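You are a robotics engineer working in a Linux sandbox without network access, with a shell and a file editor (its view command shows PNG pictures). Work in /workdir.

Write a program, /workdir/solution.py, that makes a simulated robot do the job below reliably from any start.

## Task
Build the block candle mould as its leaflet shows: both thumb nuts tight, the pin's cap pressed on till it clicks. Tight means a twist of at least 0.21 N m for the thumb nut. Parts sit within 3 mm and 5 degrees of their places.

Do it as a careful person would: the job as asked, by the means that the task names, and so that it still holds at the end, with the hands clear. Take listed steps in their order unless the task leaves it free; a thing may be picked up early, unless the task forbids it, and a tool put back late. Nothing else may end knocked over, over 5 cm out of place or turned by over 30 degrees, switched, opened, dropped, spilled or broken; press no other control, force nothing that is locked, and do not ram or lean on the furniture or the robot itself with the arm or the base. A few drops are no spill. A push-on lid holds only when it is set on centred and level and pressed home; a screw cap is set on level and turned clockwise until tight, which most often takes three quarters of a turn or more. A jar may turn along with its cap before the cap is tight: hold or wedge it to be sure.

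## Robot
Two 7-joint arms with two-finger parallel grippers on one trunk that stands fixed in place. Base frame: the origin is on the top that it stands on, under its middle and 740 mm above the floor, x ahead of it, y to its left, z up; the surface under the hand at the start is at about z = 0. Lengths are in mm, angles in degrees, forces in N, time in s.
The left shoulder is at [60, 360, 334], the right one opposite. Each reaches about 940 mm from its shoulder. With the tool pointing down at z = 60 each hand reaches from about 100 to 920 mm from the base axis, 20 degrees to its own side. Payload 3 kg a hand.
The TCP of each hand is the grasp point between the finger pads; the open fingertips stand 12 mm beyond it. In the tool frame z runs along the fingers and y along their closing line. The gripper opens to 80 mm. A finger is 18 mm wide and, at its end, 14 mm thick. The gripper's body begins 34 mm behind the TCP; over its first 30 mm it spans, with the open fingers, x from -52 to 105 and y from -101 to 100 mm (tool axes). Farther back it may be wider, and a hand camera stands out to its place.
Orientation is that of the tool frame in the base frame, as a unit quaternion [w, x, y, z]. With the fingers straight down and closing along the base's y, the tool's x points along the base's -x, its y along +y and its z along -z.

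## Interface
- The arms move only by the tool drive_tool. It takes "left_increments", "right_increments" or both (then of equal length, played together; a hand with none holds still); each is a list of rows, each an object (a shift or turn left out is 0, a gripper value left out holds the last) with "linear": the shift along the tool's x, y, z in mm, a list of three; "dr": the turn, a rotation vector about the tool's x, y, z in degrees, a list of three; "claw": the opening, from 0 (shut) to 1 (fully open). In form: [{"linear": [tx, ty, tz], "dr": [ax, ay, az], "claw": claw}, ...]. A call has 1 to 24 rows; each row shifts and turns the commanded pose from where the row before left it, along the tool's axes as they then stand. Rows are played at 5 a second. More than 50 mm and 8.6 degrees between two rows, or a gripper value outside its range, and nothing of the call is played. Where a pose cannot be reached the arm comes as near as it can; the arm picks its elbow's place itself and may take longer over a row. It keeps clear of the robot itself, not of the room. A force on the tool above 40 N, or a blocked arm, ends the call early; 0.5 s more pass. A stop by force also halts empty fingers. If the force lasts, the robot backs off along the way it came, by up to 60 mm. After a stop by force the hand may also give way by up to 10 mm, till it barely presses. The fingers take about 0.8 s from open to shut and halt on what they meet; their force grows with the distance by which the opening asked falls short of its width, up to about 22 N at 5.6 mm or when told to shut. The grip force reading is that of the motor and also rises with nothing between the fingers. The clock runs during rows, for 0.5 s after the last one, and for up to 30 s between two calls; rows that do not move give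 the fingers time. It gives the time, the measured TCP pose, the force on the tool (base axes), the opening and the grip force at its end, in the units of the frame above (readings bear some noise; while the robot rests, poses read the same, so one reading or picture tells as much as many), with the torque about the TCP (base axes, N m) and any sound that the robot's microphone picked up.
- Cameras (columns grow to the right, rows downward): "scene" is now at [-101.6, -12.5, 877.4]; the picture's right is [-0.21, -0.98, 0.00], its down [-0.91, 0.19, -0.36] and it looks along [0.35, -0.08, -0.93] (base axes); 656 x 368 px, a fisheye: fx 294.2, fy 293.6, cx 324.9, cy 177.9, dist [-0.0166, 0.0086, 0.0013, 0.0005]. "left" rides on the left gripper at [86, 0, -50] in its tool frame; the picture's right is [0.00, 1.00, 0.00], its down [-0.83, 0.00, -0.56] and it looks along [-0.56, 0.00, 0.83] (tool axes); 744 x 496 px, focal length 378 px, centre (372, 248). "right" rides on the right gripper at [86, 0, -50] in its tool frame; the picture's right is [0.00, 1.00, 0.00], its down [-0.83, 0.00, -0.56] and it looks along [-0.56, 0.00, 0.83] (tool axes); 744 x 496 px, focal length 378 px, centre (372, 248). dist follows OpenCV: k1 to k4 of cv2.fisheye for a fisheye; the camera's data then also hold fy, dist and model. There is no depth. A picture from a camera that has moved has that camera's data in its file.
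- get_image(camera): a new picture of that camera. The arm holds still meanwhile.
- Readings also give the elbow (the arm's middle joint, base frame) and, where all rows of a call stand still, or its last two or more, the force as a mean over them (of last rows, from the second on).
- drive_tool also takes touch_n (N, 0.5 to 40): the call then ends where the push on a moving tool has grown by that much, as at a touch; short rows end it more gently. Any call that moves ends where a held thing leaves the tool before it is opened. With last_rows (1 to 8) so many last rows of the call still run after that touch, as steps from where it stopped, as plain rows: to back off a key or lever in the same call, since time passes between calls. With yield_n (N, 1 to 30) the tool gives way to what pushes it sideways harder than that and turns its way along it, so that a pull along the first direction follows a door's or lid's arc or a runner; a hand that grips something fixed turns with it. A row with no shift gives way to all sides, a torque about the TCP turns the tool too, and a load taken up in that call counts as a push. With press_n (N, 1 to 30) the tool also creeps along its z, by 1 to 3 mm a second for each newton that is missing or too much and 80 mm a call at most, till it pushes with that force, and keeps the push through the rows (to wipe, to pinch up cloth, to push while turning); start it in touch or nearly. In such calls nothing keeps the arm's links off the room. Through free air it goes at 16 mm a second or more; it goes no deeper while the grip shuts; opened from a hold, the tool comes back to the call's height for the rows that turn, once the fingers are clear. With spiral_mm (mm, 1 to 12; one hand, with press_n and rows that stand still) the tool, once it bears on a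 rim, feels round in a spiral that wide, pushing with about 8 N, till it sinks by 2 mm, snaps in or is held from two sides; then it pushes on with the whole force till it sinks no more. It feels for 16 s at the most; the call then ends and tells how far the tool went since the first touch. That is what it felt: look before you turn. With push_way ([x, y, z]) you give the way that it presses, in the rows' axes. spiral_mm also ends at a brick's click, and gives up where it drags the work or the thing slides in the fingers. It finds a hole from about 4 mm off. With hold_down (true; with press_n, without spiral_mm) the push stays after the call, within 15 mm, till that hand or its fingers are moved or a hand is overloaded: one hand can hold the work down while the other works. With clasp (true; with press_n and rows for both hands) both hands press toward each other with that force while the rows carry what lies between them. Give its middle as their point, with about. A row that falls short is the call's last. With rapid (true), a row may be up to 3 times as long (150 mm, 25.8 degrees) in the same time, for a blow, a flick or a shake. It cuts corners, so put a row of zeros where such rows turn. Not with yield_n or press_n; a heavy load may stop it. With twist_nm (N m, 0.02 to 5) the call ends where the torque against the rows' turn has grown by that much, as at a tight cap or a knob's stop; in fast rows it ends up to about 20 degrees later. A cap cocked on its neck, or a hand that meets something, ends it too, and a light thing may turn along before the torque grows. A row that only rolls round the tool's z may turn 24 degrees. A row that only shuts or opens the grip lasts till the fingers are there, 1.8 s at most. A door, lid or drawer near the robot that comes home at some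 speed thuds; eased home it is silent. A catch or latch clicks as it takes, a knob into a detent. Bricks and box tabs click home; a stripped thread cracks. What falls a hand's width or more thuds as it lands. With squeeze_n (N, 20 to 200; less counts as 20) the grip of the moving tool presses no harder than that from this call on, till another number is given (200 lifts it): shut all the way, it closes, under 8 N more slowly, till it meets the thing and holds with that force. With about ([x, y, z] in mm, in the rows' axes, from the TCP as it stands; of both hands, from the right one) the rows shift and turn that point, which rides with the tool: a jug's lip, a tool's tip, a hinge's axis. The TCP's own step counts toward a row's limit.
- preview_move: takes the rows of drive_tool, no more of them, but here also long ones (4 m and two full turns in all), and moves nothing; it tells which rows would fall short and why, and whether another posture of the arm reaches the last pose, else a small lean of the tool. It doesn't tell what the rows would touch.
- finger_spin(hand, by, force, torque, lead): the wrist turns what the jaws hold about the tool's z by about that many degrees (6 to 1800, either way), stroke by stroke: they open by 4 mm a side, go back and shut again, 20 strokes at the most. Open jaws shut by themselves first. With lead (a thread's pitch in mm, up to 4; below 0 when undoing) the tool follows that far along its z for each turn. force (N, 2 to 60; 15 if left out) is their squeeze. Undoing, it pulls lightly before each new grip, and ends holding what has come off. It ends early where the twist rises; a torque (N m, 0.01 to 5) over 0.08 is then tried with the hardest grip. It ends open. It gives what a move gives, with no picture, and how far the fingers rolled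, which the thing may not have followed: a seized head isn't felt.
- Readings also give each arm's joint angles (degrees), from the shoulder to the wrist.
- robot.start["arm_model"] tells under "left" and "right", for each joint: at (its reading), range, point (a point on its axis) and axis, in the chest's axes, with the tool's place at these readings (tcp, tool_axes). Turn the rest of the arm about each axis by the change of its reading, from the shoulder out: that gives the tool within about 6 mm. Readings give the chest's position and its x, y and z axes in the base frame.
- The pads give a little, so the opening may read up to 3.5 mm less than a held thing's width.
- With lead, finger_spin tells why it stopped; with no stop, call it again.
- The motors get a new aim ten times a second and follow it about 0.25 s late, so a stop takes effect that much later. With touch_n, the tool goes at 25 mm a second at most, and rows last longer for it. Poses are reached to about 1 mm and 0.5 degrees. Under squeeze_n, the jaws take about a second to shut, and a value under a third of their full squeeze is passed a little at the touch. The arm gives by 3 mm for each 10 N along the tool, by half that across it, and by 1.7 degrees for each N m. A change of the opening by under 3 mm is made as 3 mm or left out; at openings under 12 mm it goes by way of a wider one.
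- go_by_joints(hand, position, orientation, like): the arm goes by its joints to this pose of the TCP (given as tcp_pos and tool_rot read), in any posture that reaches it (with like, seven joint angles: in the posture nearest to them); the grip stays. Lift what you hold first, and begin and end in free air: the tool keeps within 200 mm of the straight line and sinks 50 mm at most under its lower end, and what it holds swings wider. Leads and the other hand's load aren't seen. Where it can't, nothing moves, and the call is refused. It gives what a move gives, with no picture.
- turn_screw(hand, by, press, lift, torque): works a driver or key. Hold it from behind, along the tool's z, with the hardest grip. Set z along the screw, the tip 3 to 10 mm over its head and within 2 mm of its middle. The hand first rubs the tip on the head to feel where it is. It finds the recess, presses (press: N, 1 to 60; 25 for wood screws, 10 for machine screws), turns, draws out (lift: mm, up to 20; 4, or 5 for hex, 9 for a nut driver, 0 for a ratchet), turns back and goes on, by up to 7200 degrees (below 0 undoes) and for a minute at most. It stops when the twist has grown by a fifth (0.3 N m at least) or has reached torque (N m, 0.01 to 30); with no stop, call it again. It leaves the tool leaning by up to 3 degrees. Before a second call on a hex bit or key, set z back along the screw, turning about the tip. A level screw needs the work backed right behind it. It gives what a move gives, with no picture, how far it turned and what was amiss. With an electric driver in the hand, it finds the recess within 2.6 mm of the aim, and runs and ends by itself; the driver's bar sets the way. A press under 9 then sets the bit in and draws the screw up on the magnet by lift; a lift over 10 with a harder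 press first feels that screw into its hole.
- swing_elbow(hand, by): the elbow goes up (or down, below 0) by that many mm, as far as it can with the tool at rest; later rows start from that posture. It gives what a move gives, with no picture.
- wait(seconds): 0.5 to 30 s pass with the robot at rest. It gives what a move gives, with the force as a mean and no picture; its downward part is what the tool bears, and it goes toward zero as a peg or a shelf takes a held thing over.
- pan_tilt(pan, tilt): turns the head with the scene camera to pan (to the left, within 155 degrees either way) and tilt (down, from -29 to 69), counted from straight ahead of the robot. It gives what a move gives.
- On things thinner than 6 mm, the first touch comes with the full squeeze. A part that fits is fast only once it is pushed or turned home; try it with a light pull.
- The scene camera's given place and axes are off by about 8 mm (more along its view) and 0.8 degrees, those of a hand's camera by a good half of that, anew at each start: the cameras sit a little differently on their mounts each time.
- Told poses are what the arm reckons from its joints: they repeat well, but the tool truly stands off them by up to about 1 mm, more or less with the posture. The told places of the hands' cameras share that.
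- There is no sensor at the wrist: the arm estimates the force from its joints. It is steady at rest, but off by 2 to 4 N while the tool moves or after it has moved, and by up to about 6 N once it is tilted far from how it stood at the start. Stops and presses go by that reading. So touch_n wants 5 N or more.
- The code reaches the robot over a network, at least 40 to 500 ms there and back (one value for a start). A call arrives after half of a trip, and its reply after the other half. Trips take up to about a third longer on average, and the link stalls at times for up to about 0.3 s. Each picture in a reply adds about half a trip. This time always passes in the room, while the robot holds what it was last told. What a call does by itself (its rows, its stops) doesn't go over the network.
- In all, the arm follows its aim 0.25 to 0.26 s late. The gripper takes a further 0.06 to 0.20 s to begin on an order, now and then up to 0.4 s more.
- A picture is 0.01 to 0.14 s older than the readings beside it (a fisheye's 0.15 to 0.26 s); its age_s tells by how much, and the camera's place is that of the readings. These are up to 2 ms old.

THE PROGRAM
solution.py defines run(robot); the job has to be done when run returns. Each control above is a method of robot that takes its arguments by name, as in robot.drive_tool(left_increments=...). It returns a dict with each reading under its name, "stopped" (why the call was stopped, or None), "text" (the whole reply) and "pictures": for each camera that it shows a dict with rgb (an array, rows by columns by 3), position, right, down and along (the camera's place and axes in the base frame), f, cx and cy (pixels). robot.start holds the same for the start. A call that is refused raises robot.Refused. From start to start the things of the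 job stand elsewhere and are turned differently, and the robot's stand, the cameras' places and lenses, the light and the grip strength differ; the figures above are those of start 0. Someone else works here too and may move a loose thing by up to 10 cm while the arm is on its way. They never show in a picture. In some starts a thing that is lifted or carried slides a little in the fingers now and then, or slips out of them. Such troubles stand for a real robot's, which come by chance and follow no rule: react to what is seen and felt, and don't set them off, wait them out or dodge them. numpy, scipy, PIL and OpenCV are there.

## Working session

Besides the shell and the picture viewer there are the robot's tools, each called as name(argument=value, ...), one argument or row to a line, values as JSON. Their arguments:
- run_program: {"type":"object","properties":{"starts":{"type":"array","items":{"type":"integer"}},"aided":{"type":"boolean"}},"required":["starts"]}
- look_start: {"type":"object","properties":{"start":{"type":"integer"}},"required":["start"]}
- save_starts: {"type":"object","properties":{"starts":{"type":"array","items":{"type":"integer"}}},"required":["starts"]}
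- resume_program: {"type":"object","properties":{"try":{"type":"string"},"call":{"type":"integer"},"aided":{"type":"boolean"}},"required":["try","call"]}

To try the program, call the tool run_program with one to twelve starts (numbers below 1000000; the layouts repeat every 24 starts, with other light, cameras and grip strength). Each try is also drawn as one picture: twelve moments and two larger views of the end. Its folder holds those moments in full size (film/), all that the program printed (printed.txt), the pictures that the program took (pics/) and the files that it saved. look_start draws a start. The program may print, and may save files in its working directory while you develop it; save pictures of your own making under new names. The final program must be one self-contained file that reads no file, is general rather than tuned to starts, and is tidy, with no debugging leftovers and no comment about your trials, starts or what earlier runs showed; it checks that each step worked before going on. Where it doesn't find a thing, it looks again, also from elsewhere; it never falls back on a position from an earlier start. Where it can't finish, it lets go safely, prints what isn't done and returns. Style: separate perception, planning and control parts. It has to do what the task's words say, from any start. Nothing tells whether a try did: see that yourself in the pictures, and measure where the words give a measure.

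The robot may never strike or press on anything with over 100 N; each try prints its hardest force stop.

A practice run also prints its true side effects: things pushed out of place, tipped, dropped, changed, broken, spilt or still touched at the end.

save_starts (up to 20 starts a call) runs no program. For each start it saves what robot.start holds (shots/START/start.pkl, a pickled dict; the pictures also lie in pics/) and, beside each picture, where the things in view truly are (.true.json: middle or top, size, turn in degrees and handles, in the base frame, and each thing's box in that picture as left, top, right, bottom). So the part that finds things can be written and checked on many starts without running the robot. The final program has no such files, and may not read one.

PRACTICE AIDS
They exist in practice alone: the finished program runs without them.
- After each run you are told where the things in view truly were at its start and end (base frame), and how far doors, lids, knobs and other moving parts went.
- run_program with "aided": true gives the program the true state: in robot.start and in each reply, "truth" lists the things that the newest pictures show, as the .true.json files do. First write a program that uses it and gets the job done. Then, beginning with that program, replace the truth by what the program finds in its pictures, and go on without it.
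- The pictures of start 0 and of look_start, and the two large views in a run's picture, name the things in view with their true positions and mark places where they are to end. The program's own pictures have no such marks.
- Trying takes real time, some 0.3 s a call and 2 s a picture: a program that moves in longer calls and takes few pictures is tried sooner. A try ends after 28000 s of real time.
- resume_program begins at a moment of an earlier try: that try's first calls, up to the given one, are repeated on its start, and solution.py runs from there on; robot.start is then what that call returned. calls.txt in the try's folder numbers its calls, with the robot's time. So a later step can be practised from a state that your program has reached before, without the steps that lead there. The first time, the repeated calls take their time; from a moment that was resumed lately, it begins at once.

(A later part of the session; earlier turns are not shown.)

```bash
cd /workdir && cat src/40_arm_model.py src/50_planner.py
```

```text
# ================================================================================================
# Planning
# ================================================================================================

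class ArmModel:
    """Kinematics and rough bulk of one arm. A posture is a row of seven joint readings."""

    # Per joint: the twist and the side step from the joint before, then the step along the axis.
    LINKS = [turn(x=twist) @ shift(aside, 0, along) for twist, aside, along in (
        (0, 0, 0), (-90, 0, 0), (90, 0, 316), (90, 82.5, 0), (-90, -82.5, 384), (90, 0, 0), (90, 88, 207))]
    ZERO = np.array([0, 0, 0, 0, 0, 180, 180.0])
    # Balls (x, y, z, radius) around the pedestal and each link, with the berth that the robot gives itself.
    # The last link is the tool.
    BALLS = (
        ((7, 11, -294, 87), (-76, -5, -287, 85), (5, 4, -227, 94), (61, -15, -330, 59)),
        ((1, -2, -161, 63), (-6, -25, -119, 65), (-11, -30, -25, 60), (0, -68, 0, 64)),
        ((-2, -21, 82, 63), (-4, -41, 47, 68), (1, -102, 23, 63), (3, -160, -2, 61)),
        ((0, 0, -95, 60), (42, 35, -42, 64), (83, 55, 0, 62)),
        ((0, 0, 55, 58), (-40, 35, 30, 58), (-83, 95, 0, 58)),
        ((0, 0, -230, 56), (0, 45, -180, 44), (0, 75, -125, 36), (0, 85, -65, 38), (0, 75, 0, 52)),
        ((-8, 2, 6, 42), (31, 20, 11, 43), (85, 30, 2, 54), (88, -8, 3, 53), (75, 52, -2, 52)),
        ((-12, 4, -142, 43), (18, 5, -145, 46), (-12, 73, -112, 33), (93, 3, -67, 26), (57, -3, -89, 17),
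         (-31, -1, -49, 32), (-21, 2, -83, 40), (2, -72, -98, 39), (14, 91, -83, 18),
         *((0, y, -52, 31) for y in (-82, 82)), *((0, y, z, 28) for y in (-41, 0, 41) for z in (-54, -89)),
         (0, -49, 9, 18), (0, 49, 9, 18)),
    )
    LINK_OF = np.concatenate([[k] * len(balls) for k, balls in enumerate(BALLS)])
    RADII = np.array([ball[3] for balls in BALLS for ball in balls], float)
    MAST = np.array([(-29, -10, 26, 53), (16, 11, 32, 30), (16, -11, 32, 30), (1, 0, 76, 28), (-24, -9, 84, 35),
                     *((-17 - 0.17 * z, 0, 130 + z, 22) for z in range(0, 480, 30)),
                     *((-95, 0, z, 34) for z in range(610, 800, 45)), (-130, 0, 880, 97)], float)

    def __init__(self, told, chest):
        self.shoulder = np.array(told['point'][0]) + chest
        self.limits = np.array(told['range'], float)
        side = np.sign(told['axis'][0][2])
        self.sense = np.array([side, 1, side, -1, side, -1, side])

    @classmethod
    def _link(cls, k, angles):
        spin = np.zeros(np.shape(angles) + (4, 4))
        spin[..., 0, 0] = spin[..., 1, 1] = np.cos(angles)
        spin[..., 1, 0] = np.sin(angles)
        spin[..., 0, 1] = -spin[..., 1, 0]
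        spin[..., 2, 2] = spin[..., 3, 3] = 1
        return cls.LINKS[k] @ spin

    def frames(self, postures):
        """The frames of the pedestal and the seven links, for rows of postures."""
        angles = np.radians(np.atleast_2d(postures) * self.sense + self.ZERO)
        frames = [np.broadcast_to(shift(*self.shoulder), (len(angles), 4, 4))]
        for k in range(7):
            frames.append(frames[-1] @ self._link(k, angles[:, k]))
        return frames

    def balls(self, postures):
        return np.concatenate([(frame @ np.c_[np.array(balls)[:, :3], np.ones(len(balls))].T)[:, :3]
                               for frame, balls in zip(self.frames(postures), self.BALLS)],
                              axis=2).transpose(0, 2, 1)

    def postures(self, pose, spacing=2.5):
        """The postures within the joint limits that reach a pose, for a sweep of the last joint."""
        last = np.radians(np.arange(*self.limits[6], spacing) * self.sense[6] + self.ZERO[6])
        wrist = pose @ inverse(self._link(6, last))
        seen = (inverse(wrist) @ np.r_[self.shoulder, 1])[:, :3]
        upper, lower = np.hypot(316, 82.5), np.hypot(384, 82.5)
        with np.errstate(invalid='ignore', divide='ignore'):
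            bend = np.arccos(((seen ** 2).sum(1) - upper ** 2 - lower ** 2) / (2 * upper * lower))
            elbow = -bend - np.arctan2(82.5, 316) - np.arctan2(82.5, 384)
            along = inverse(self._link(3, np.nan_to_num(elbow)) @ self._link(4, 0.0)) @ [0, 0, -316, 1]
            roll = np.arcsin(seen[:, 2] / along[:, 0])
        found = []
        for fifth in (roll, np.pi - roll):
            sixth = (np.arctan2(along[:, 2], along[:, 0] * np.cos(fifth))
                     - np.arctan2(seen[:, 1], seen[:, 0]))
            forearm = self._link(3, elbow) @ self._link(4, fifth) @ self._link(5, sixth)
            ball = wrist[:, :3, :3] @ forearm[:, :3, :3].transpose(0, 2, 1)
            for sign in (1, -1):
                found.append(np.c_[np.arctan2(sign * ball[:, 1, 2], sign * ball[:, 0, 2]),
                                   sign * np.arccos(np.clip(ball[:, 2, 2], -1, 1)),
                                   np.arctan2(sign * ball[:, 2, 1], -sign * ball[:, 2, 0]),
                                   elbow, fifth, sixth, last])
        middle = self.limits.mean(axis=1)
        found = (np.degrees(np.concatenate(found)) - self.ZERO) * self.sense
        found = (found - middle + 180) % 360 - 180 + middle
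        return found[self.slack(found).min(axis=1) >= 0]

    def jacobians(self, postures):
        """The tool's poses, and how they move with each joint: mm per radian, and radians times 200."""
        frames = np.stack(self.frames(postures)[1:], axis=1)
        axes = frames[..., :3, 2] * self.sense[:, None]
        moves = np.cross(axes, frames[:, -1:, :3, 3] - frames[..., :3, 3])
        return frames[:, -1], np.concatenate([moves, 200 * axes], axis=2).transpose(0, 2, 1)

    def follow(self, postures, poses):
        """The postures that lead through close poses with the least motion; not a number where none does."""
        chain = []
        for pose in poses:
            for _ in range(2):
                now, jacobians = self.jacobians(np.nan_to_num(postures))
                spin = pose[:3, :3] @ now[:, :3, :3].transpose(0, 2, 1)
                error = np.c_[pose[:3, 3] - now[:, :3, 3], 100 * (spin - spin.transpose(0, 2, 1))[:, [2, 0, 1], [1, 2, 0]]]
                across = jacobians.transpose(0, 2, 1)
                change = across @ np.linalg.solve(jacobians @ across + np.eye(6), error[..., None])
                postures = postures + np.degrees(change[..., 0])
            postures = np.where(np.abs(error).max(axis=1, keepdims=True) < 5, postures, np.nan)
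            chain.append(postures)
        return np.array(chain)

    def slack(self, postures):
        """How far each joint is from its nearer limit."""
        return np.minimum(postures - self.limits[:, 0], self.limits[:, 1] - postures)

    @staticmethod
    def _gap(centres, radii, others, other_radii):
        spans = np.linalg.norm(centres[:, :, None] - others[:, None], axis=-1)
        return (spans - radii[:, None] - other_radii).min(axis=(1, 2))

    def own_gap(self, balls):
        """The least gap between the far links and the arm's own near links or the mast."""
        far, near = np.arange(len(self.RADII)) >= np.argmax(self.LINK_OF == 5) + 2, self.LINK_OF <= 2
        moving = self.LINK_OF >= 3
        return np.minimum(self._gap(balls[:, far], self.RADII[far], balls[:, near], self.RADII[near]),
                          self._gap(balls[:, moving], self.RADII[moving], self.MAST[None, :, :3], self.MAST[:, 3]))

    def gap_to_arm(self, balls, other):
        return self._gap(balls, self.RADII, other, self.RADII)


class Clutter:
    """Points on the skins of the things that an arm has to keep clear of."""

    def __init__(self, things, others):
        self.points = np.concatenate([[(0, 0, -999)], others,
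                                      *(carry(thing.pose, thing.kind.shape.skin) for thing in things)])
        self.tree = cKDTree(self.points[::3])

    def distance(self, points):
        return np.minimum(self.tree.query(points, distance_upper_bound=150)[0], 150)

    def near(self, pose, reach):
        """The points within a level reach of a pose."""
        return self.points[np.linalg.norm(self.points[:, :2] - pose[:2, 3], axis=1) < reach]


class Scene:
    """What the program knows of the things on the table. A part in a hand is not among them."""

    def __init__(self):
        self.things, self.table = [], None
        self.strangers = np.zeros((0, 3))  # points on things that are no part of the job

    def all_of(self, kind):
        return [thing for thing in self.things if thing.kind is kind]

    @property
    def placed(self):
        """The things whose places are known."""
        return [thing for thing in self.things if not thing.astray and not (thing.on and thing.on.astray)]

    def blockers(self, *without):
        return [(thing.pose, thing.kind.shape.solids) for thing in self.placed if thing not in without]

    def clutter(self, without=None, filled=()):
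        """The clutter without one thing, as it will be once some more seats are filled."""
        coming = [Thing(seat.kind, seat.pose) for seat in filled]
        return Clutter([thing for thing in self.things if thing is not without] + coming, self.strangers)

    def vacant(self, kind, seats=None):
        """Those of some seats, or else of the rack's slots, that are for a kind and have none like it in them."""
        seats = rack_slots(*self.all_of(RACK)) if seats is None else seats
        return [seat for seat in seats if seat.kind is kind and not self.is_taken(kind, seat.pose)]

    def is_taken(self, kind, pose):
        """Whether a known thing of a kind's shape is about where one at some pose would be."""
        middle = Thing(kind, pose).middle
        return any(np.linalg.norm((thing.middle - middle) * [1, 1, 0.6]) < 14
                   for thing in self.placed if thing.kind.shape is kind.shape)


@dataclass(eq=False)
class Route:
    """A way between a gate high over the table and a pose for work, from which it rises straight up."""
    side: str
    gate: np.ndarray
    above: np.ndarray
    lifted: np.ndarray
    work: np.ndarray
    stroke: list  # the poses that the hand has to go through from the pose for work
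    posture: np.ndarray  # at the gate
    cost: float


@dataclass(eq=False)
class Move:
    """How one arm takes a part to a seat."""
    thing: Thing
    hold: Hold
    fetch: Route
    seat: Seat
    twin: np.ndarray
    drop: float
    bring: Route
    cost: float


GATE_HEIGHT = 330.0
ROOM = box((-400, 720), (-1000, 560), (12, 1400))  # the arms stay within this
PARKED = {'left': np.array([0, -54, 0, 132, 0, 102, 0.0]), 'right': np.array([-18, -42, -28, 126, -20, 95, -12.0])}
ARM_COSTS = {'right': 0.0, 'left': 2.0}
STROKE = 60.0  # how far a nut is turned in one grip
# How a route may bow on its way up: a climb with a step and a tilt toward a heading, which is 0 away from the
# shoulder, and then the height of its gate.
BOWS = [(40, *bow, GATE_HEIGHT) for bow in ((0, 0, 0), (45, 0, 0), (0, 15, 0), (90, 0, 0), (-45, 0, 0),
                                            (40, 15, 70), (40, 15, -70), (-90, 0, 0), (0, -15, 0))]
BOWS += [(130, 100, 0, 0, GATE_HEIGHT), (170, 116, -36, -11, 190), (125, 160, -35, 0, 190)]


def gap_to_solids(points, pose, solids):
    """The least distance from some points to each of some boxes at a pose, up to 10 mm."""
    local = (points - pose[:3, 3]) @ pose[:3, :3]
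    near = ((local > solids[:, 0].min(axis=0) - 10) & (local < solids[:, 1].max(axis=0) + 10)).all(axis=1)
    return box_distance(local[near], solids).min(axis=0, initial=10)


def hand_is_clear(points, poses, opening):
    solids = hand_solids(opening)
    needed = np.where(np.arange(len(solids)) < 6, 0.8, 4.0)
    for pose in poses:
        lowest = pose[2, 3] + (solids * pose[2, :3]).min(axis=1).sum(axis=1)
        if (lowest < needed).any() or (
                gap_to_solids(points[points[:, 2] > lowest.min() - 5], pose, solids) < needed).any():
            return False
    return True


def opening_for(hold, taking):
    return min(80.0, max(hold.width + (16 if taking else 8), 13))


def holds_as_it_lies(thing, clutter):
    """More holds for a part that has fallen: from above, with the fingertips as low as its ground allows."""
    kind, near, found = thing.kind, clutter.near(thing.pose, 400), []
    seeds = [hold for hold in kind.holds if hold.pose[2, 2] < -0.999]
    for flip, seed, by_end, pitch in itertools.product(kind.flips, seeds, (False, True), (0, 20, -24, 35, 46)):
        height = min(seed.pose[2, 3], kind.height - 3) if by_end else 0.55 * kind.height
        pose = thing.pose @ flip @ shift(z=height - seed.pose[2, 3]) @ seed.pose
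        across = pose[:3, 1].copy()
        down = unit(across[2] * across - UP)
        pose[:3, :3] = np.c_[np.cross(across, down), across, down]
        for sink in (15, 8, 4, 2.5, 1.2, 0.4) if abs(across[2]) < 0.72 else ():
            work = pose @ shift(z=min(sink - tip_depth(pitch), 0)) @ turn(y=pitch)
            if hand_is_clear(near, [work], opening_for(seed, True)):
                found.append(Hold(inverse(thing.pose) @ work, seed.width, seed.cost + 6 * abs(across[2]) + by_end))
                break
    return found


def stroke_poses(axis, start, angle=STROKE):
    """The poses of a tool that turns a nut clockwise about an upright axis."""
    pivot = shift(*axis[:3, 3])
    return [pivot @ turn(z=-turned) @ inverse(pivot) @ start
            for turned in np.linspace(0, angle, int(abs(angle) / 7.6) + 2)]


class Planner:
    """Chooses the arm, the hold and the arm's postures for each move of a part."""

    def __init__(self, scene, models):
        self.scene, self.models = scene, models
        self.refused = []  # the routes that the robot said it can't follow
        self.other_arm = {side: models[other].balls(PARKED[other]) for side, other in itertools.permutations(models)}

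    def gaps(self, side, postures, clutter):
        """For each posture, the arm's gaps to its own body, to the other arm and to the room's things."""
        model = self.models[side]
        balls = model.balls(postures)
        links = (model.LINK_OF >= 3) & (model.LINK_OF <= 6)
        room = np.minimum(-box_distance(balls[:, links], [ROOM])[..., 0], clutter.distance(balls[:, links]))
        return np.c_[model.own_gap(balls), model.gap_to_arm(balls, self.other_arm[side]),
                     (room - model.RADII[links]).min(axis=1)]

    def strain(self, side, postures, clutter):
        """How awkward each posture is; infinite where the arm is at a limit or too near anything."""
        model, strain = self.models[side], np.full(len(postures), np.inf)
        usable = np.nan_to_num(model.slack(postures).min(axis=1)) >= 1.5
        if usable.any():
            postures = postures[usable]
            agility = np.linalg.svd(model.jacobians(postures)[1], compute_uv=False)[:, -1]
            gaps = self.gaps(side, postures, clutter)
            margins = np.c_[model.slack(postures) / 15, (agility - 15) / 50, (gaps + 2) / [42, 48, 27]]
            costs = 4 * (np.clip(1 - margins, 0, 1) ** 2).sum(axis=1) + np.clip(6 - gaps, 0, 8).sum(axis=1) / 2
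            costs += np.abs(postures[:, [2, 4]]).sum(axis=1) / 300
            strain[usable] = np.where(margins.min(axis=1) > 0, costs, np.inf)
        return strain

    def stances(self, side, pose, clutter):
        """The usable postures for a pose, easiest first, and their strains."""
        postures = self.models[side].postures(pose)
        strain = self.strain(side, postures, clutter)
        order = np.argsort(strain)[:np.isfinite(strain).sum()]
        return postures[order], strain[order]

    def trace(self, side, starts, poses, clutter):
        """Follows poses from several postures. Gives the last postures and the cost of each way."""
        model = self.models[side]
        chain = model.follow(starts, poses)
        worst = self.strain(side, chain[::-2].reshape(-1, 7), clutter).reshape(-1, len(starts)).max(axis=0)
        cramped = np.nan_to_num(model.slack(chain)).min(axis=(0, 2)) < 8
        return chain[-1], 0.3 * worst + 2.5 * cramped

    def sweep_is_clear(self, side, start, end, clutter, load):
        """Whether the arm and its load stay in free air while the joints turn evenly."""
        model = self.models[side]
        postures = np.linspace(start, end, int(np.abs(end - start).max() / 4) + 2)
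        hand, tools = model.LINK_OF == 7, model.frames(postures)[-1]
        gaps = [*self.gaps(side, postures, clutter).T,
                (clutter.distance(model.balls(postures)[:, hand]) - model.RADII[hand]).min(axis=1),
                tools[:, 2, 3] - GATE_HEIGHT + 60]
        if load is not None:
            gaps.append(clutter.distance([carry(tool, load) for tool in tools]).min(axis=1))
        return all(gap.min() >= min(12, gap[0], gap[-1]) - 1 for gap in gaps)

    def way(self, side, start, end, load=None):
        """Postures that lead from one posture in free air to another. The load is a held part's points."""
        clutter = self.scene.clutter()
        if self.sweep_is_clear(side, start, end, clutter, load):
            return [end]
        chance = np.random.default_rng(0)
        for spread in (20, 35, 55):
            vias = start + chance.uniform(0.2, 0.8, (1500, 1)) * (end - start) + chance.normal(0, spread, (1500, 7))
            tools = self.models[side].frames(vias)[-1]
            vias = vias[(tools[:, 2, 3] > GATE_HEIGHT) & (tools[:, 2, 2] < -0.4)]
            vias = vias[self.strain(side, vias, clutter) < 5]
            vias = sorted(vias, key=lambda via: np.linalg.norm(via - start) + np.linalg.norm(via - end))[:30]
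            firsts = [via for via in vias if self.sweep_is_clear(side, start, via, clutter, load)]
            lasts = [via for via in vias if self.sweep_is_clear(side, via, end, clutter, load)]
            for first, last in sorted(itertools.product(firsts, lasts), key=lambda pair: pair[0] is not pair[1]):
                if self.sweep_is_clear(side, first, last, clutter, load):
                    return [first, end] if first is last else [first, last, end]
        return None

    def route(self, side, kind, hold, work, rise, opening, clutter, limit=np.inf, stroke=()):
        """The easiest route by which a hand gets to a part and away again, with it or without, or None."""
        model, near = self.models[side], clutter.near(work, 300)
        if not hand_is_clear(near, [work, *stroke], opening):
            return None
        starts, strain = self.stances(side, work, clutter)
        lifted = between(work, shift(z=rise) @ work, 12)
        if not len(starts) or strain[0] > limit or not hand_is_clear(near, lifted, opening):
            return None
        some = np.unique((np.linspace(0, 1, 26) ** 1.5 * (len(starts) - 1)).astype(int))
        strain = strain[some] + (2 * self.trace(side, starts[some], stroke, clutter)[1] if stroke else 0)
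        starts = model.follow(starts[some], lifted[::-2][::-1])[-1]
        usable = np.isfinite(strain + self.strain(side, starts, clutter))
        starts, strain, best = starts[usable], strain[usable], None
        with_part = np.r_[near, carry(work @ inverse(hold.pose), kind.shape.skin)]
        outward = bearing(model.shoulder, work[:3, 3])

        def load_gap(pose):
            return gap_to_solids(near, pose @ inverse(hold.pose), kind.shape.solids).min()

        least_gap = min(3, load_gap(lifted[-1]) - 1)
        for climb, step, tilt, heading, height in BOWS if usable.any() else ():
            pivot = upright(*lifted[-1][:3, 3], outward + heading)
            above = pivot @ shift(step, 0, climb) @ turn(y=tilt) @ inverse(pivot) @ lifted[-1]
            gate = shift(z=max(height - above[2, 3], 1)) @ above
            way = between(lifted[-1], above, 15) + between(above, gate, 30)
            if hand_is_clear(with_part, way, opening) and all(load_gap(pose) > least_gap for pose in way):
                ends, costs = self.trace(side, starts, way, clutter)
                costs += strain + abs(step) / 150 + abs(tilt) / 25 + 2 * (height < GATE_HEIGHT)
                costs += self.doubt(side, work, ends)
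                if costs.min() < (np.inf if best is None else best.cost):
                    best = Route(side, gate, above, lifted[-1], work, stroke, ends[costs.argmin()], costs.min())
                if costs.min() < strain.min() + 1:
                    break
        return best

    def doubt(self, side, work, postures):
        """What it costs more to try a route like some that were refused."""
        costs = np.zeros(len(postures))
        for route in self.refused:
            if route.side == side and apart(route.work, work) < 20 and tilt_of(inverse(route.work) @ work) < 10:
                same = (np.abs(postures - route.posture).max(axis=1) < 20) & is_near(route.work, work, 3, 3)
                costs += np.where(same, np.inf, 1.2)
        return costs

    def direct(self, thing, seats, grip=None, filled=(), routes=None):
        """The easiest move of a part to one of the seats in one hold, or None.

        With a grip, the part is in that hand already. The move is made once some more seats are filled.
        Routes that were planned before in the same scene can be handed in.
        """
        clutter, kind, best = self.scene.clutter(thing, filled), thing.kind, None
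        routes = {} if routes is None else routes

        def route(side, hold, work, rise, opening, limit):
            key = side, rise, opening, *work.round(2).ravel()
            if key not in routes:
                routes[key] = self.route(side, kind, hold, work, rise, opening, clutter, limit)
            return routes[key]

        options = [(grip.side, grip.hold)] if grip else itertools.product(
            ARM_COSTS, kind.holds + (holds_as_it_lies(thing, clutter) if thing.fallen else []))
        for side, hold in sorted(options, key=lambda option: ARM_COSTS[option[0]] + option[1].cost):
            spent = ARM_COSTS[side] + hold.cost
            limit = np.inf if best is None else best.cost - spent - 0.8
            if limit < 0:
                break
            ends, fetch = list(self.ends(seats, hold, clutter)), None
            if ends and not grip:
                rise = 6 if hold.rough else 25
                fetch = route(side, hold, thing.pose @ hold.pose, rise, opening_for(hold, True), 2 * limit)
                if fetch is None:
                    continue
                spent += 0.5 * fetch.cost
            for seat, twin, drop, work in ends:
                bring = route(side, hold, work, seat.depth - drop + 16, opening_for(hold, False), limit)
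                cost = np.inf if bring is None else spent + bring.cost + drop / 25
                if cost < (np.inf if best is None else best.cost):
                    best = Move(thing, hold, fetch, seat, twin, drop, bring, cost)
        return best

    @staticmethod
    def ends(seats, hold, clutter):
        """The ways in which the hand has room to set a part on a seat: with the least drop for each twin."""
        for seat in seats:
            near = clutter.near(seat.pose, 300)
            for twin in () if hold.rough and seat.on else seat.kind.twins:
                for drop in seat.drops:
                    work = shift(z=drop) @ seat.pose @ twin @ hold.pose
                    if hand_is_clear(near, [work], opening_for(hold, False)):
                        yield seat, twin, drop, work
                        break

    def free_spots(self, thing, filled=()):
        """Where a part can be set down: in the rack, or on bare table where the arms have most room."""
        return self.scene.vacant(thing.kind) if thing.kind in RACKED else self.bare_spots(thing, filled)

    def bare_spots(self, thing, filled=()):
        clutter, radius = self.scene.clutter(thing, filled), thing.kind.girth
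        spots = lattice(20, 180, 500, 0) + [320, -200, 0]
        spots = spots[(self.scene.table.room(spots) > radius + 8) & (clutter.distance(spots) > radius + 15)]
        reach = np.linalg.norm(spots[:, :2] - self.models['right'].shoulder[:2], axis=1)
        merit = (clutter.distance(spots + [0, 0, 90]) + np.minimum(clutter.distance(spots), 70)
                 - np.maximum(np.abs(reach - 440) - 130, 0))
        chosen = []
        for spot in spots[np.argsort(-merit)]:
            if len(chosen) < 8 and all(np.linalg.norm(spot - other) > 60 for other in chosen):
                chosen.append(spot)
        return [Seat(thing.kind, upright(*spot, yaw), 0) for spot in chosen
                for yaw in np.arange(0, thing.kind.period or 1, 45)]

    def relay(self, thing, seats, grip=None, filled=()):
        """A move that sets a part down where a direct move can take it to one of the seats, or None."""
        best, found, routes = None, dict(vars(thing)), {}
        for spot in self.free_spots(thing, filled):
            thing.put(spot.pose)
            second = self.direct(thing, seats, None, filled)
            vars(thing).update(found)
            first = second and self.direct(thing, [spot], grip, (), routes)
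            if first:
                first.cost += second.cost + 3
                if best is None or first.cost < best.cost:
                    best = first
                if second.cost < 6:
                    break
        return best

    def move(self, things, seats, grip=None):
        """The next move toward having one of some parts on one of some seats, or None."""
        moves = [self.direct(thing, seats, grip) for thing in things]
        if not any(move and move.cost < 12 for move in moves):
            moves += [self.relay(thing, seats, grip) for thing in things]
        return min(filter(None, moves), key=lambda move: move.cost, default=None)

    def access(self, part, place, choices, motion=lambda work: ()):
        """The easiest of some holds for work on a part that stays on its ground and the route to it, or None.

        The motion gives the poses that the hand has to go through from its pose for work.
        """
        clutter, best, least = self.scene.clutter(part), None, np.inf
        for side, hold in itertools.product(ARM_COSTS, choices):
            spent, work = ARM_COSTS[side] + hold.cost, place @ hold.pose
            if not hold.rough and spent < least:
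                route = self.route(side, part.kind, hold, work, 30, opening_for(hold, False), clutter,
                                   least - spent, motion(work))
                if route and spent + route.cost < least:
                    best, least = (hold, route), spent + route.cost
        return best

    def elbow_room(self, base):
        """Short shifts away from the robot for a base that stands too near a shoulder, best first."""
        columns = np.array([ArmModel.MAST[0, :2], *(model.shoulder[:2] for model in self.models.values())])
        clutter, skin, found = self.scene.clutter(base), carry(base.pose, BASE.shape.skin), []

        def distances(step):
            return np.linalg.norm(base.pose[:2, 3] + step[:2] - columns, axis=1)

        now = distances(np.zeros(2))[1:].min()
        for step in lattice(7, 42, 42, 0) if now < 280 else ():
            gap = clutter.distance(skin[::3] + np.outer(np.linspace(0.25, 1, 4), step)[:, None]).min(axis=1)
            gain = min(distances(step)[1:].min(), 330) - now
            if gain > 15 and gap[-1] > 12 and gap.min() > 8 and np.linalg.norm(step) < 45:
                merit = gain + min(distances(step)[0], 280) + min(gap[-1], 40) / 3 - np.linalg.norm(step) / 4
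                found.append((merit, step))
        return [step for _, step in sorted(found, key=lambda pair: -pair[0])]
```

```bash
cd /workdir && cat src/60_control.py src/70_lookout.py
```

```text
# ================================================================================================
# Control
# ================================================================================================

class Link:
    """The connection to the robot. It keeps the latest readings and counts the clicks that were heard."""

    def __init__(self, robot):
        self.robot, self.readings, self.clicks = robot, robot.start, 0

    def call(self, name, **arguments):
        try:
            reply = getattr(self.robot, name)(**arguments)
        except self.robot.Refused as refusal:
            raise Refusal(f'{name} was refused: {refusal}') from None
        if 'clock' in reply:
            self.readings = reply
        sounds = ' '.join(line for line in reply['text'].splitlines() if line.startswith('heard'))
        self.clicks += 'snap' in sounds or 'click' in sounds
        return reply


def camera_pose(picture):
    pose = shift(*picture['position'])
    pose[:3, :3] = Rotation.from_matrix(np.c_[picture['right'], picture['down'], picture['along']]).as_matrix()
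    return pose


def tool_pose(readings, side):
    pose = shift(*readings[f'{side}_tcp_pos'])
    pose[:3, :3] = Rotation.from_quat(np.roll(readings[f'{side}_tool_rot'], -1)).as_matrix()
    return pose


def rows_through(poses):
    """The rows that take the tool from the first pose through the others."""
    steps = [as_step(inverse(start) @ end) for start, end in zip(poses, poses[1:])]
    return [{'linear': step[:3].tolist(), 'dr': step[3:].tolist()} for step in steps]


def claw(opening):
    return {'claw': float(np.clip(opening / 80, 0, 1))}


class Arm:
    """One arm with its gripper and its camera."""

    def __init__(self, link, side, model, told_mount):
        self.link, self.side, self.model = link, side, model
        self.told_mount, self.mount, self.calibrated = told_mount, told_mount, False
        self.grip = None

    def reading(self, name):
        return np.array(self.link.readings[f'{self.side}_{name}'], float)

    @property
    def tool(self):
        return tool_pose(self.link.readings, self.side)

    @property
    def opening(self):
        return float(self.reading('gripper_width'))

    def look(self):
        """A new picture. The tool's turn is taken from the camera's axes, which are told more finely."""
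        if self.has_lost_part:
            raise Trouble(f'the fingers of the {self.side} hand have closed to {self.opening:.0f} mm')
        picture = self.link.call('get_image', camera=self.side)['pictures'][self.side]
        tool = camera_pose(picture) @ inverse(self.told_mount)
        tool[:3, 3] = self.reading('tcp_pos')
        view = View(picture, tool, self.mount, self.opening)
        return view if self.grip is None else self.grip.watch(view)

    @property
    def has_lost_part(self):
        return self.grip is not None and abs(self.opening - self.grip.opening) > min(3, self.grip.opening / 2)

    @property
    def load(self):
        """Points on the part in the hand, in the tool's frame, or None."""
        return self.grip and carry(self.grip.pose, self.grip.thing.kind.shape.skin[::5])

    def play(self, rows, **options):
        return self.link.call('drive_tool', **{f'{self.side}_increments': rows}, **options)

    def drive(self, poses, **options):
        """Moves the tool through poses, one to a row. Gives why it was stopped, or None."""
        rows = rows_through([self.tool, *poses])
        for first in range(0, len(rows), 24):
            stopped = self.play(rows[first:first + 24], **options)['stopped']
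            if stopped:
                return stopped
        return None

    def can_reach(self, poses):
        rows = rows_through([self.tool, *poses])
        return 'fall short' not in self.link.call('preview_move', **{f'{self.side}_increments': rows})['text']

    def glide(self, goal, pace=12.0, **options):
        """Moves the tool in a straight line through free air and lets it come to rest."""
        for _ in range(2):
            stopped = self.drive([*between(self.tool, goal, pace, 5), goal], **options)
            arrived = is_near(self.tool, goal, 2, 1.5)
            if stopped and not (arrived and 'touch_n' in options):
                raise Trouble(f'the {self.side} hand was stopped: {stopped}')
            if arrived:
                return
        if not is_near(self.tool, goal, 4, 2.5):
            raise Shortfall(f'the {self.side} hand fell short of its aim')

    def approach(self, pose, points, within=0.35):
        """Comes down onto a pose, anew till some points of the tool's frame are plumb over their aims.

        The joints stick on short steps, so each correction is made on a way up and down again.
        """
        for _ in range(6):
            miss = np.linalg.norm((carry(self.tool, points) - carry(pose, points))[:, :2], axis=1).max()
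            if miss <= within:
                break
            aim = self.tool @ nudge((1 if miss > 1 else 0.7) * as_step(inverse(self.tool) @ pose))
            self.drive([shift(z=height) @ aim for height in (3, 6, 4, 2, 0)])

    def lower(self, depth, pace=2.0, **options):
        """Moves the aim straight down, or up for a depth below 0. Gives why it was stopped, or None."""
        return self.drive(between(self.tool, shift(z=-depth) @ self.tool, pace), **options)

    def sink(self, height, pace=2.0, **options):
        """Moves straight down to a height and eases off if it is held up. Gives how far above that it is."""
        stopped = self.lower(self.tool[2, 3] - height, pace, **options)
        short = self.tool[2, 3] - height
        if short > 1.5 and not stopped:
            self.lower(1 - short)
        return short

    def feel(self, reach, force):
        """Presses down and feels round in a spiral for a hole."""
        self.play([{}] * 2, press_n=force, spiral_mm=reach, push_way=(-self.tool[2, :3]).tolist())

    def press(self, height, force):
        """Presses down in short steps, no lower than a height, till something clicks, and eases off."""
        clicks, idle, aim = self.link.clicks, self.reading('wrist_force')[2], self.tool[2, 3]
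        while self.link.clicks == clicks and self.reading('wrist_force')[2] - idle < force and aim > height - 25:
            aim -= 1.2
            if self.lower(1.2):
                return
            if self.tool[2, 3] < height:
                break
        self.lower(min(aim - self.tool[2, 3], 0), 4)

    def swing(self, posture):
        pose = self.model.frames(posture)[-1][0]
        quaternion = np.roll(Rotation.from_matrix(pose[:3, :3]).as_quat(), 1)
        reply = self.link.call('go_by_joints', hand=self.side, position=pose[:3, 3].tolist(),
                               orientation=quaternion.tolist(), like=posture.tolist())
        if reply['stopped']:
            raise Trouble(f'the {self.side} arm was stopped: {reply["stopped"]}')

    def open(self, opening):
        self.play([claw(opening), {}])

    def shut(self):
        self.open(0)


class Wrench:
    """Turns a nut clockwise with the hardest grip, stroke by stroke, from the pose that the hand has."""

    def __init__(self, arm, axis, opening):
        self.arm, self.axis, self.start, self.opening = arm, axis, arm.tool, opening

    def stroke(self, **options):
        """Grips, turns, lets go and turns back. Gives whether a twist ended the turn."""
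        arm, poses = self.arm, stroke_poses(self.axis, self.start)
        poses = [shift(z=-down) @ pose for down, pose in zip(np.linspace(0, 0.7, len(poses)), poses)]
        if not is_near(arm.tool, self.start, 1.8, 2):
            arm.glide(self.start)
        stopped = arm.play([claw(0), *rows_through(poses)], **options)['stopped']
        width, push = arm.opening, np.linalg.norm(arm.reading('wrist_force'))
        log('  stroke', options, stopped, width, round(push), round(yaw_of(self.start @ inverse(arm.tool))))
        if stopped:
            poses = [*stroke_poses(self.axis, self.start, yaw_of(self.start @ inverse(arm.tool)))[:-1], arm.tool]
        arm.play([claw(self.opening), *rows_through(poses[::-1])])
        if push > 22 or abs(width - 26.5) > 3:
            raise Trouble(f'the grip on a nut was {width:.0f} mm wide and pushed with {push:.0f} N')
        return bool(stopped)

    def tighten(self, gap, twist):
        """Runs the nut down through a gap and draws it on till the fingers slip. Gives whether it took the twist."""
        for _ in range(int((gap - 0.6) / LEAD * 360 / STROKE)):
            self.stroke()
        felt = []
        while len(felt) < 20 and sum(felt[-4:]) < 3:
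            felt.append(self.stroke(twist_nm=twist))
        for _ in range(3):
            self.stroke()
        return sum(felt[-4:]) >= 3


class Pilot:
    """Takes the arms through free air and along routes. One arm works while the other is parked."""

    def __init__(self, arms, planner):
        self.arms, self.planner, self.working, self.route = arms, planner, arms['right'], None

    def begin(self):
        for arm in self.arms.values():
            arm.glide(shift(-60, 0, max(400 - arm.tool[2, 3], 0)) @ arm.tool, pace=30)
        self.arms['left'].swing(PARKED['left'])

    def park(self):
        self.travel(self.working, PARKED[self.working.side])

    def travel(self, arm, posture):
        if self.working is not arm:
            self.park()
            self.working = arm
        start = arm.reading('joint angles')
        way = self.planner.way(arm.side, start, posture, arm.load)
        if way is None:
            raise Refusal(f'there is no free way for the {arm.side} arm')
        for end in way:
            for stage in np.linspace(start, end, int(np.abs(end - start)[:6].max() / 70) + 2)[1:]:
                self.swing(arm, start, stage)
                start = stage

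    def swing(self, arm, start, end, splits=2):
        """A swing by the joints. One that the robot refuses is made in halves."""
        try:
            arm.swing(end)
        except Refusal:
            if not splits:
                raise
            self.swing(arm, start, (start + end) / 2, splits - 1)
            self.swing(arm, (start + end) / 2, end, splits - 1)

    def enter(self, route):
        """Goes to a route's gate and has the robot check the way down from there and up again."""
        arm, way = self.arms[route.side], [route.above, route.lifted, route.work, *route.stroke[::-4][::-1]]
        try:
            self.travel(arm, route.posture)
            arm.play([{}])
            if not arm.can_reach([*way, *way[-2::-1], route.gate]):
                raise Refusal(f'the {arm.side} arm would fall short on its way down')
        except Refusal:
            self.planner.refused.append(route)
            raise
        self.route = route

    def leave(self, until='gate'):
        """Goes straight up and then back along the route that was entered, if any."""
        arm, route = self.working, self.route
        if route is not None:
            stages = [(shift(z=route.lifted[2, 3] - arm.tool[2, 3]) @ arm.tool, 6), (route.above, 12)]
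            for goal, pace in stages + [(route.gate, 20)] * (until == 'gate'):
                if goal is route.gate or arm.tool[2, 3] < goal[2, 3] - 3:
                    with contextlib.suppress(Shortfall):
                        arm.glide(goal, pace)
            if until == 'gate':
                self.route = None


# Points on the table for pictures from above, each with the yaw of the hand; the later rounds look from elsewhere.
OVERVIEWS = (((350, -430, 0), (350, -60, 0)), ((270, -560, -40), (260, -150, 30)), ((300, -330, 25), (380, -620, 0)))
# Yaws and pitches of the hand for pictures from near by.
SIDES = ((0, 34), (70, 12), (-70, 12), (0, 55), (0, 8), (140, 30), (70, 34), (-70, 34), (-120, 30))
LOOSE = ((BASE, 1), (RACK, 1), (FRAME, 1), (BAR, 1), (PAD, 1), (NUT, 2), (CAP, 1))
UNCALIBRATED = (7, 7, 5, 1, 1, 2)  # how far off a camera may show a thing before its place on the hand is known


def slacks(thing):
    """How far off its place a thing may seem to stand if it was left alone, and how far if it was nudged."""
    yaw = np.degrees(0.3 / thing.kind.girth) if thing.kind.period else 0.01
    if thing.fallen:
        return np.array([0.8, 0.8, 0.8, 0.7, 0.7, yaw]), np.array([2, 2, 2, 2, 2, 3 * yaw])
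    if thing.on is None:
        return np.array([1, 1, 0.8, 0.05, 0.05, yaw]), np.array([4, 4, 1.2, 0.1, 0.1, 10 * yaw])
    lean = 1.5 if thing.kind is PIN else 0.4
    return np.array([0.6, 0.6, 0.4, lean, lean, yaw]), np.array([1.5, 1.5, 2.5, 3, 3, 3 * yaw])


class Lookout:
    """Takes pictures and keeps the scene up to date."""

    def __init__(self, scene, planner, pilot):
        self.scene, self.planner, self.pilot = scene, planner, pilot

    def look_at(self, arm, target, distance, yaw, pitch):
        """A picture of a point from so far away, or None where the arm can't go there."""
        pose = shift(*target) @ turn(z=yaw) @ FINGERS_DOWN @ turn(y=pitch)
        pose = pose @ shift(*-carry(arm.told_mount, [0, 0, distance]))
        clutter = self.scene.clutter()
        postures, strain = self.planner.stances(arm.side, pose, clutter)
        if not len(postures) or strain[0] > 4 or (arm.grip and clutter.distance(carry(pose, arm.load)).min() < 25):
            return None
        try:
            self.pilot.travel(arm, postures[0])
        except Refusal:
            return None
        arm.play([{}])
        return arm.look()

    def overview(self, places):
        views = [self.look_at(self.pilot.arms['right'], (x, y, 0), 600, yaw, 34) for x, y, yaw in places]
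        return list(filter(None, views))

    def views_around(self, arm, target):
        """Pictures of a point from near by, from one side after another."""
        for yaw, pitch in SIDES:
            view = self.look_at(arm, target, 400, bearing(arm.model.shoulder, target) + yaw, pitch)
            if view:
                yield view

    def calibrate(self, arm, thing):
        """Finds where the arm's camera truly sits, from pictures of a large thing from many sides."""
        shape, blockers, views, poses = thing.kind.shape, self.scene.blockers(thing), [], []
        for view in self.views_around(arm, carry(thing.pose, [0, 0, 20])):
            seen = track([view], shape, thing.pose, UNCALIBRATED, blockers)
            if seen.support > 0.6:
                views.append(view)
                poses.append(seen.pose)
        mount, scatter = true_mount(views, poses) if len(views) > 3 else (None, np.inf)
        log('calibrated', arm.side, len(views), round(scatter, 2), as_step(inverse(arm.told_mount) @ mount).round(2) if mount is not None else '')
        if scatter > 1:
            raise Trouble(f'the {arm.side} camera has too few pictures that agree on the {thing.kind.name}')
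        arm.mount, arm.calibrated = mount, True
        for view in views:
            view.mount = arm.mount
        pose = track(views, shape, thing.pose, UNCALIBRATED, blockers).pose
        log('  at', as_step(pose).round(2))
        thing.put(levelled(pose, 0))

    def survey(self):
        """Calibrates the right camera and finds all the things of the job."""
        arm, views = self.pilot.arms['right'], []
        for places in OVERVIEWS:
            views += self.overview(places)
            if not arm.calibrated:
                seen = best_of(seen for view in views for seen in Table([view]).find(BASE, ()))
                if seen.support < 0.6:
                    continue
                self.scene.things = [Thing(BASE, seen.pose)]
                try:
                    self.calibrate(arm, self.scene.things[0])
                except Trouble as trouble:
                    print(f'Trouble: {trouble}.')
                    self.scene.things, views = [], []
                    continue
                for view in views:
                    view.mount = arm.mount
            self.scene.table = Table(views)
            for kind, count in LOOSE:
                for _ in range(count - len(self.scene.all_of(kind))):
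                    self.discover(kind)
            if not self.missing():
                self.note_surroundings()
                return
        raise Impasse(f'no picture shows the {" or the ".join(self.missing())}')

    def missing(self):
        return [kind.name for kind, count in LOOSE if len(self.scene.all_of(kind)) < count]

    def search(self, kind, where=None):
        """The pose of a thing that lies on the table and is none of the known things, or None."""
        others = self.scene.all_of(kind)
        seen = best_of(seen for seen in self.scene.table.find(kind, self.scene.blockers(), where)
                       if all(apart(seen.pose, other.pose) > 20 for other in others))
        log('search', kind.name, as_step(seen.pose).round(1), round(seen.support, 2))
        return levelled(seen.pose, kind.rest[2, 3]) if seen.support > 0.45 else None

    def discover(self, kind):
        pose = self.search(kind)
        if pose is not None:
            thing, views = Thing(kind, pose), self.scene.table.views
            self.scene.things.append(thing)
            for slot in rack_slots(thing) if kind is RACK else ():
                rivals = [other for other in rack_slots(thing) if np.allclose(other.place, slot.place)]
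                if slot.kind is max(rivals, key=lambda other: paint_merit(views, other.kind, other.pose)[0]).kind:
                    self.scene.things.append(Thing(slot.kind, slot.place, thing))

    def note_surroundings(self):
        """Adds what the arms must keep clear of: the frame's rest, the leaflets and any other things."""
        scene, table = self.scene, self.scene.table
        frame, bar = scene.all_of(FRAME)[0].pose, scene.all_of(BAR)[0].pose
        side = np.sign(carry(inverse(frame), bar[:3, 3])[1])
        scene.things.append(Thing(REST, upright(*carry(frame, [0, 26 * side, 0])[:2], 0, yaw_of(frame))))
        back = table.covered[table.covered[:, 0] > 430]
        back = back[table.room(back - [18, 0, 0]) > 0]
        for seen in table.find(LEAFLET, scene.blockers(), back, (-102, -78)):
            others = scene.all_of(LEAFLET)
            if len(others) < 2 and all(apart(seen.pose, other.pose) > 400 for other in others):
                scene.things.append(Thing(LEAFLET, seen.pose))
                log('leaflet', seen.pose[:3, 3].round(), round(yaw_of(seen.pose)), round(seen.support, 2))
        scene.strangers = table.strangers(scene.clutter())

    def follow(self, views, thing):
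        """Corrects a thing's pose by some pictures. Gives whether they show it, or None if it is out of sight."""
        seen, moved = find_again(views, thing.kind.shape, thing.anchor, *slacks(thing), self.scene.blockers(thing))
        if seen.points < 20:
            return None
        if seen.support < (0.55 if thing.on is None else 0.4):
            return False
        if moved:
            log('  MOVED', thing.kind.name, as_step(inverse(thing.anchor) @ seen.pose))
            sunk = shift(z=thing.anchor[2, 3] - seen.pose[2, 3]) @ seen.pose
            thing.put(sunk if thing.on or thing.fallen else levelled(sunk, sunk[2, 3]), thing.on)
        thing.drift = inverse(thing.anchor) @ seen.pose
        return True

    def confirm(self, views, *things):
        """Follows some things, each after what it stands on. The latest picture has to show them, too."""
        for thing in dict.fromkeys(other for thing in things for other in (thing.on, thing) if other):
            if self.follow(views, thing) is False or (len(views) > 1 and not self.shows(views[-1], thing)):
                thing.astray = True
                raise Trouble(f'the {thing.kind.name} is not seen where it should be')

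    def shows(self, view, thing):
        blockers = self.scene.blockers(thing)
        seen = fit([view], thing.kind.shape, thing.pose, thing.pose, slacks(thing)[0], blockers, (2, 1.5))
        return seen.points < 20 or seen.support > 0.35

    def gauge(self, views, part, place, most):
        """How high a part stands over a place on its stud, from nothing up to the most."""
        seen = track(views, part.kind.shape, shift(z=most / 2) @ place, np.array([0.4, 0.4, most / 3, 0.1, 0.1, 0.01]),
                     self.scene.blockers(part))
        if seen.support < 0.4:
            part.astray = True
            raise Trouble(f'the {part.kind.name} is not seen on its stud')
        part.put(seen.pose, part.on)
        log('  gauge', round(seen.pose[2, 3] - place[2, 3], 2))
        return seen.pose[2, 3] - place[2, 3]

    def look_round(self, seats):
        """Looks at the whole table again, and from near by for each thing that is astray."""
        scene, views = self.scene, self.overview(OVERVIEWS[0])
        if views:
            scene.table = Table(views)
            for thing in scene.things:
                if thing.on is None and thing.kind not in (LEAFLET, REST):
                    shown = self.follow(views, thing)
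                    thing.astray = thing.astray if shown is None else not shown
        for thing in scene.things:
            if thing.astray:
                self.hunt(thing, seats)

    def hunt(self, thing, seats):
        """Looks for a thing about its last place, and then all round that. Checks on its neighbours, too."""
        for offset in np.r_[[(0, 0)], ring(190, 6)]:
            middle = np.r_[np.clip(thing.middle[:2] + offset, [130, -680], [480, 280]), 0]
            views = list(itertools.islice(self.views_around(self.pilot.arms['right'], middle), 4))
            if len(views) > 1 and self.seek(views, thing, middle, seats):
                for other in self.scene.placed:
                    if other.on and apart(other.pose, thing.pose) < 150 and self.follow(views, other) is False:
                        other.astray = True
                        self.seek(views, other, np.r_[other.middle[:2], 0], seats)
                        other.astray = False
                return
        raise Impasse(f'no picture shows the {thing.kind.name} any more')

    def seek(self, views, thing, middle, seats):
        """Finds a thing in some pictures: at its last place, in a seat or slot, or lying anyhow near a point."""
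        scene, kind, blockers = self.scene, thing.kind, self.scene.blockers()
        load = [(part.kind.shape, part.place) for part in scene.things if part.on is thing]
        shape = kind.shape.joined(load) if load else kind.shape
        homes = [thing] + [Thing(kind, shift(z=height) @ seat.place, seat.on)
                           for seat in scene.vacant(kind) + scene.vacant(kind, seats)
                           if apart(seat.pose, shift(*middle)) < 180 for height in np.arange(0, seat.depth, 8)]

        def judged(sightings):
            return [(credit(views, kind, seen), on) for seen, on in sightings if not scene.is_taken(kind, seen.pose)]

        found = judged((track(views, shape, home.anchor, slacks(home)[1], blockers), home.on) for home in homes)
        if all(seen.support < 0.7 for seen, _ in found):
            found += judged((seen, None) for seen in Ground(middle, blockers).find(views, kind, shape, yaw_of(thing.pose)))
        seen, ground = max(found, key=lambda pair: pair[0].support + 0.05 * bool(pair[1]), default=(best_of([]), None))
        log('  SEEK', kind.name, as_step(seen.pose).round(1), round(seen.support, 2), ground and ground.kind.name, sorted(round(float(pair[0].support), 2) for pair in found)[-4:])
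        if seen.support < (0.5 if ground else 0.56):
            return False
        pose = seen.pose
        if ground is None and tilt_of(pose) < 3:
            pose = levelled(pose, pose[2, 3] * (pose[2, 3] > 2.5))
        print(f'The {kind.name} is {apart(pose, thing.pose):.0f} mm from its last place, tilted by {tilt_of(pose):.0f} degrees.')
        thing.put(pose, ground)
        thing.astray = False
        return True
```

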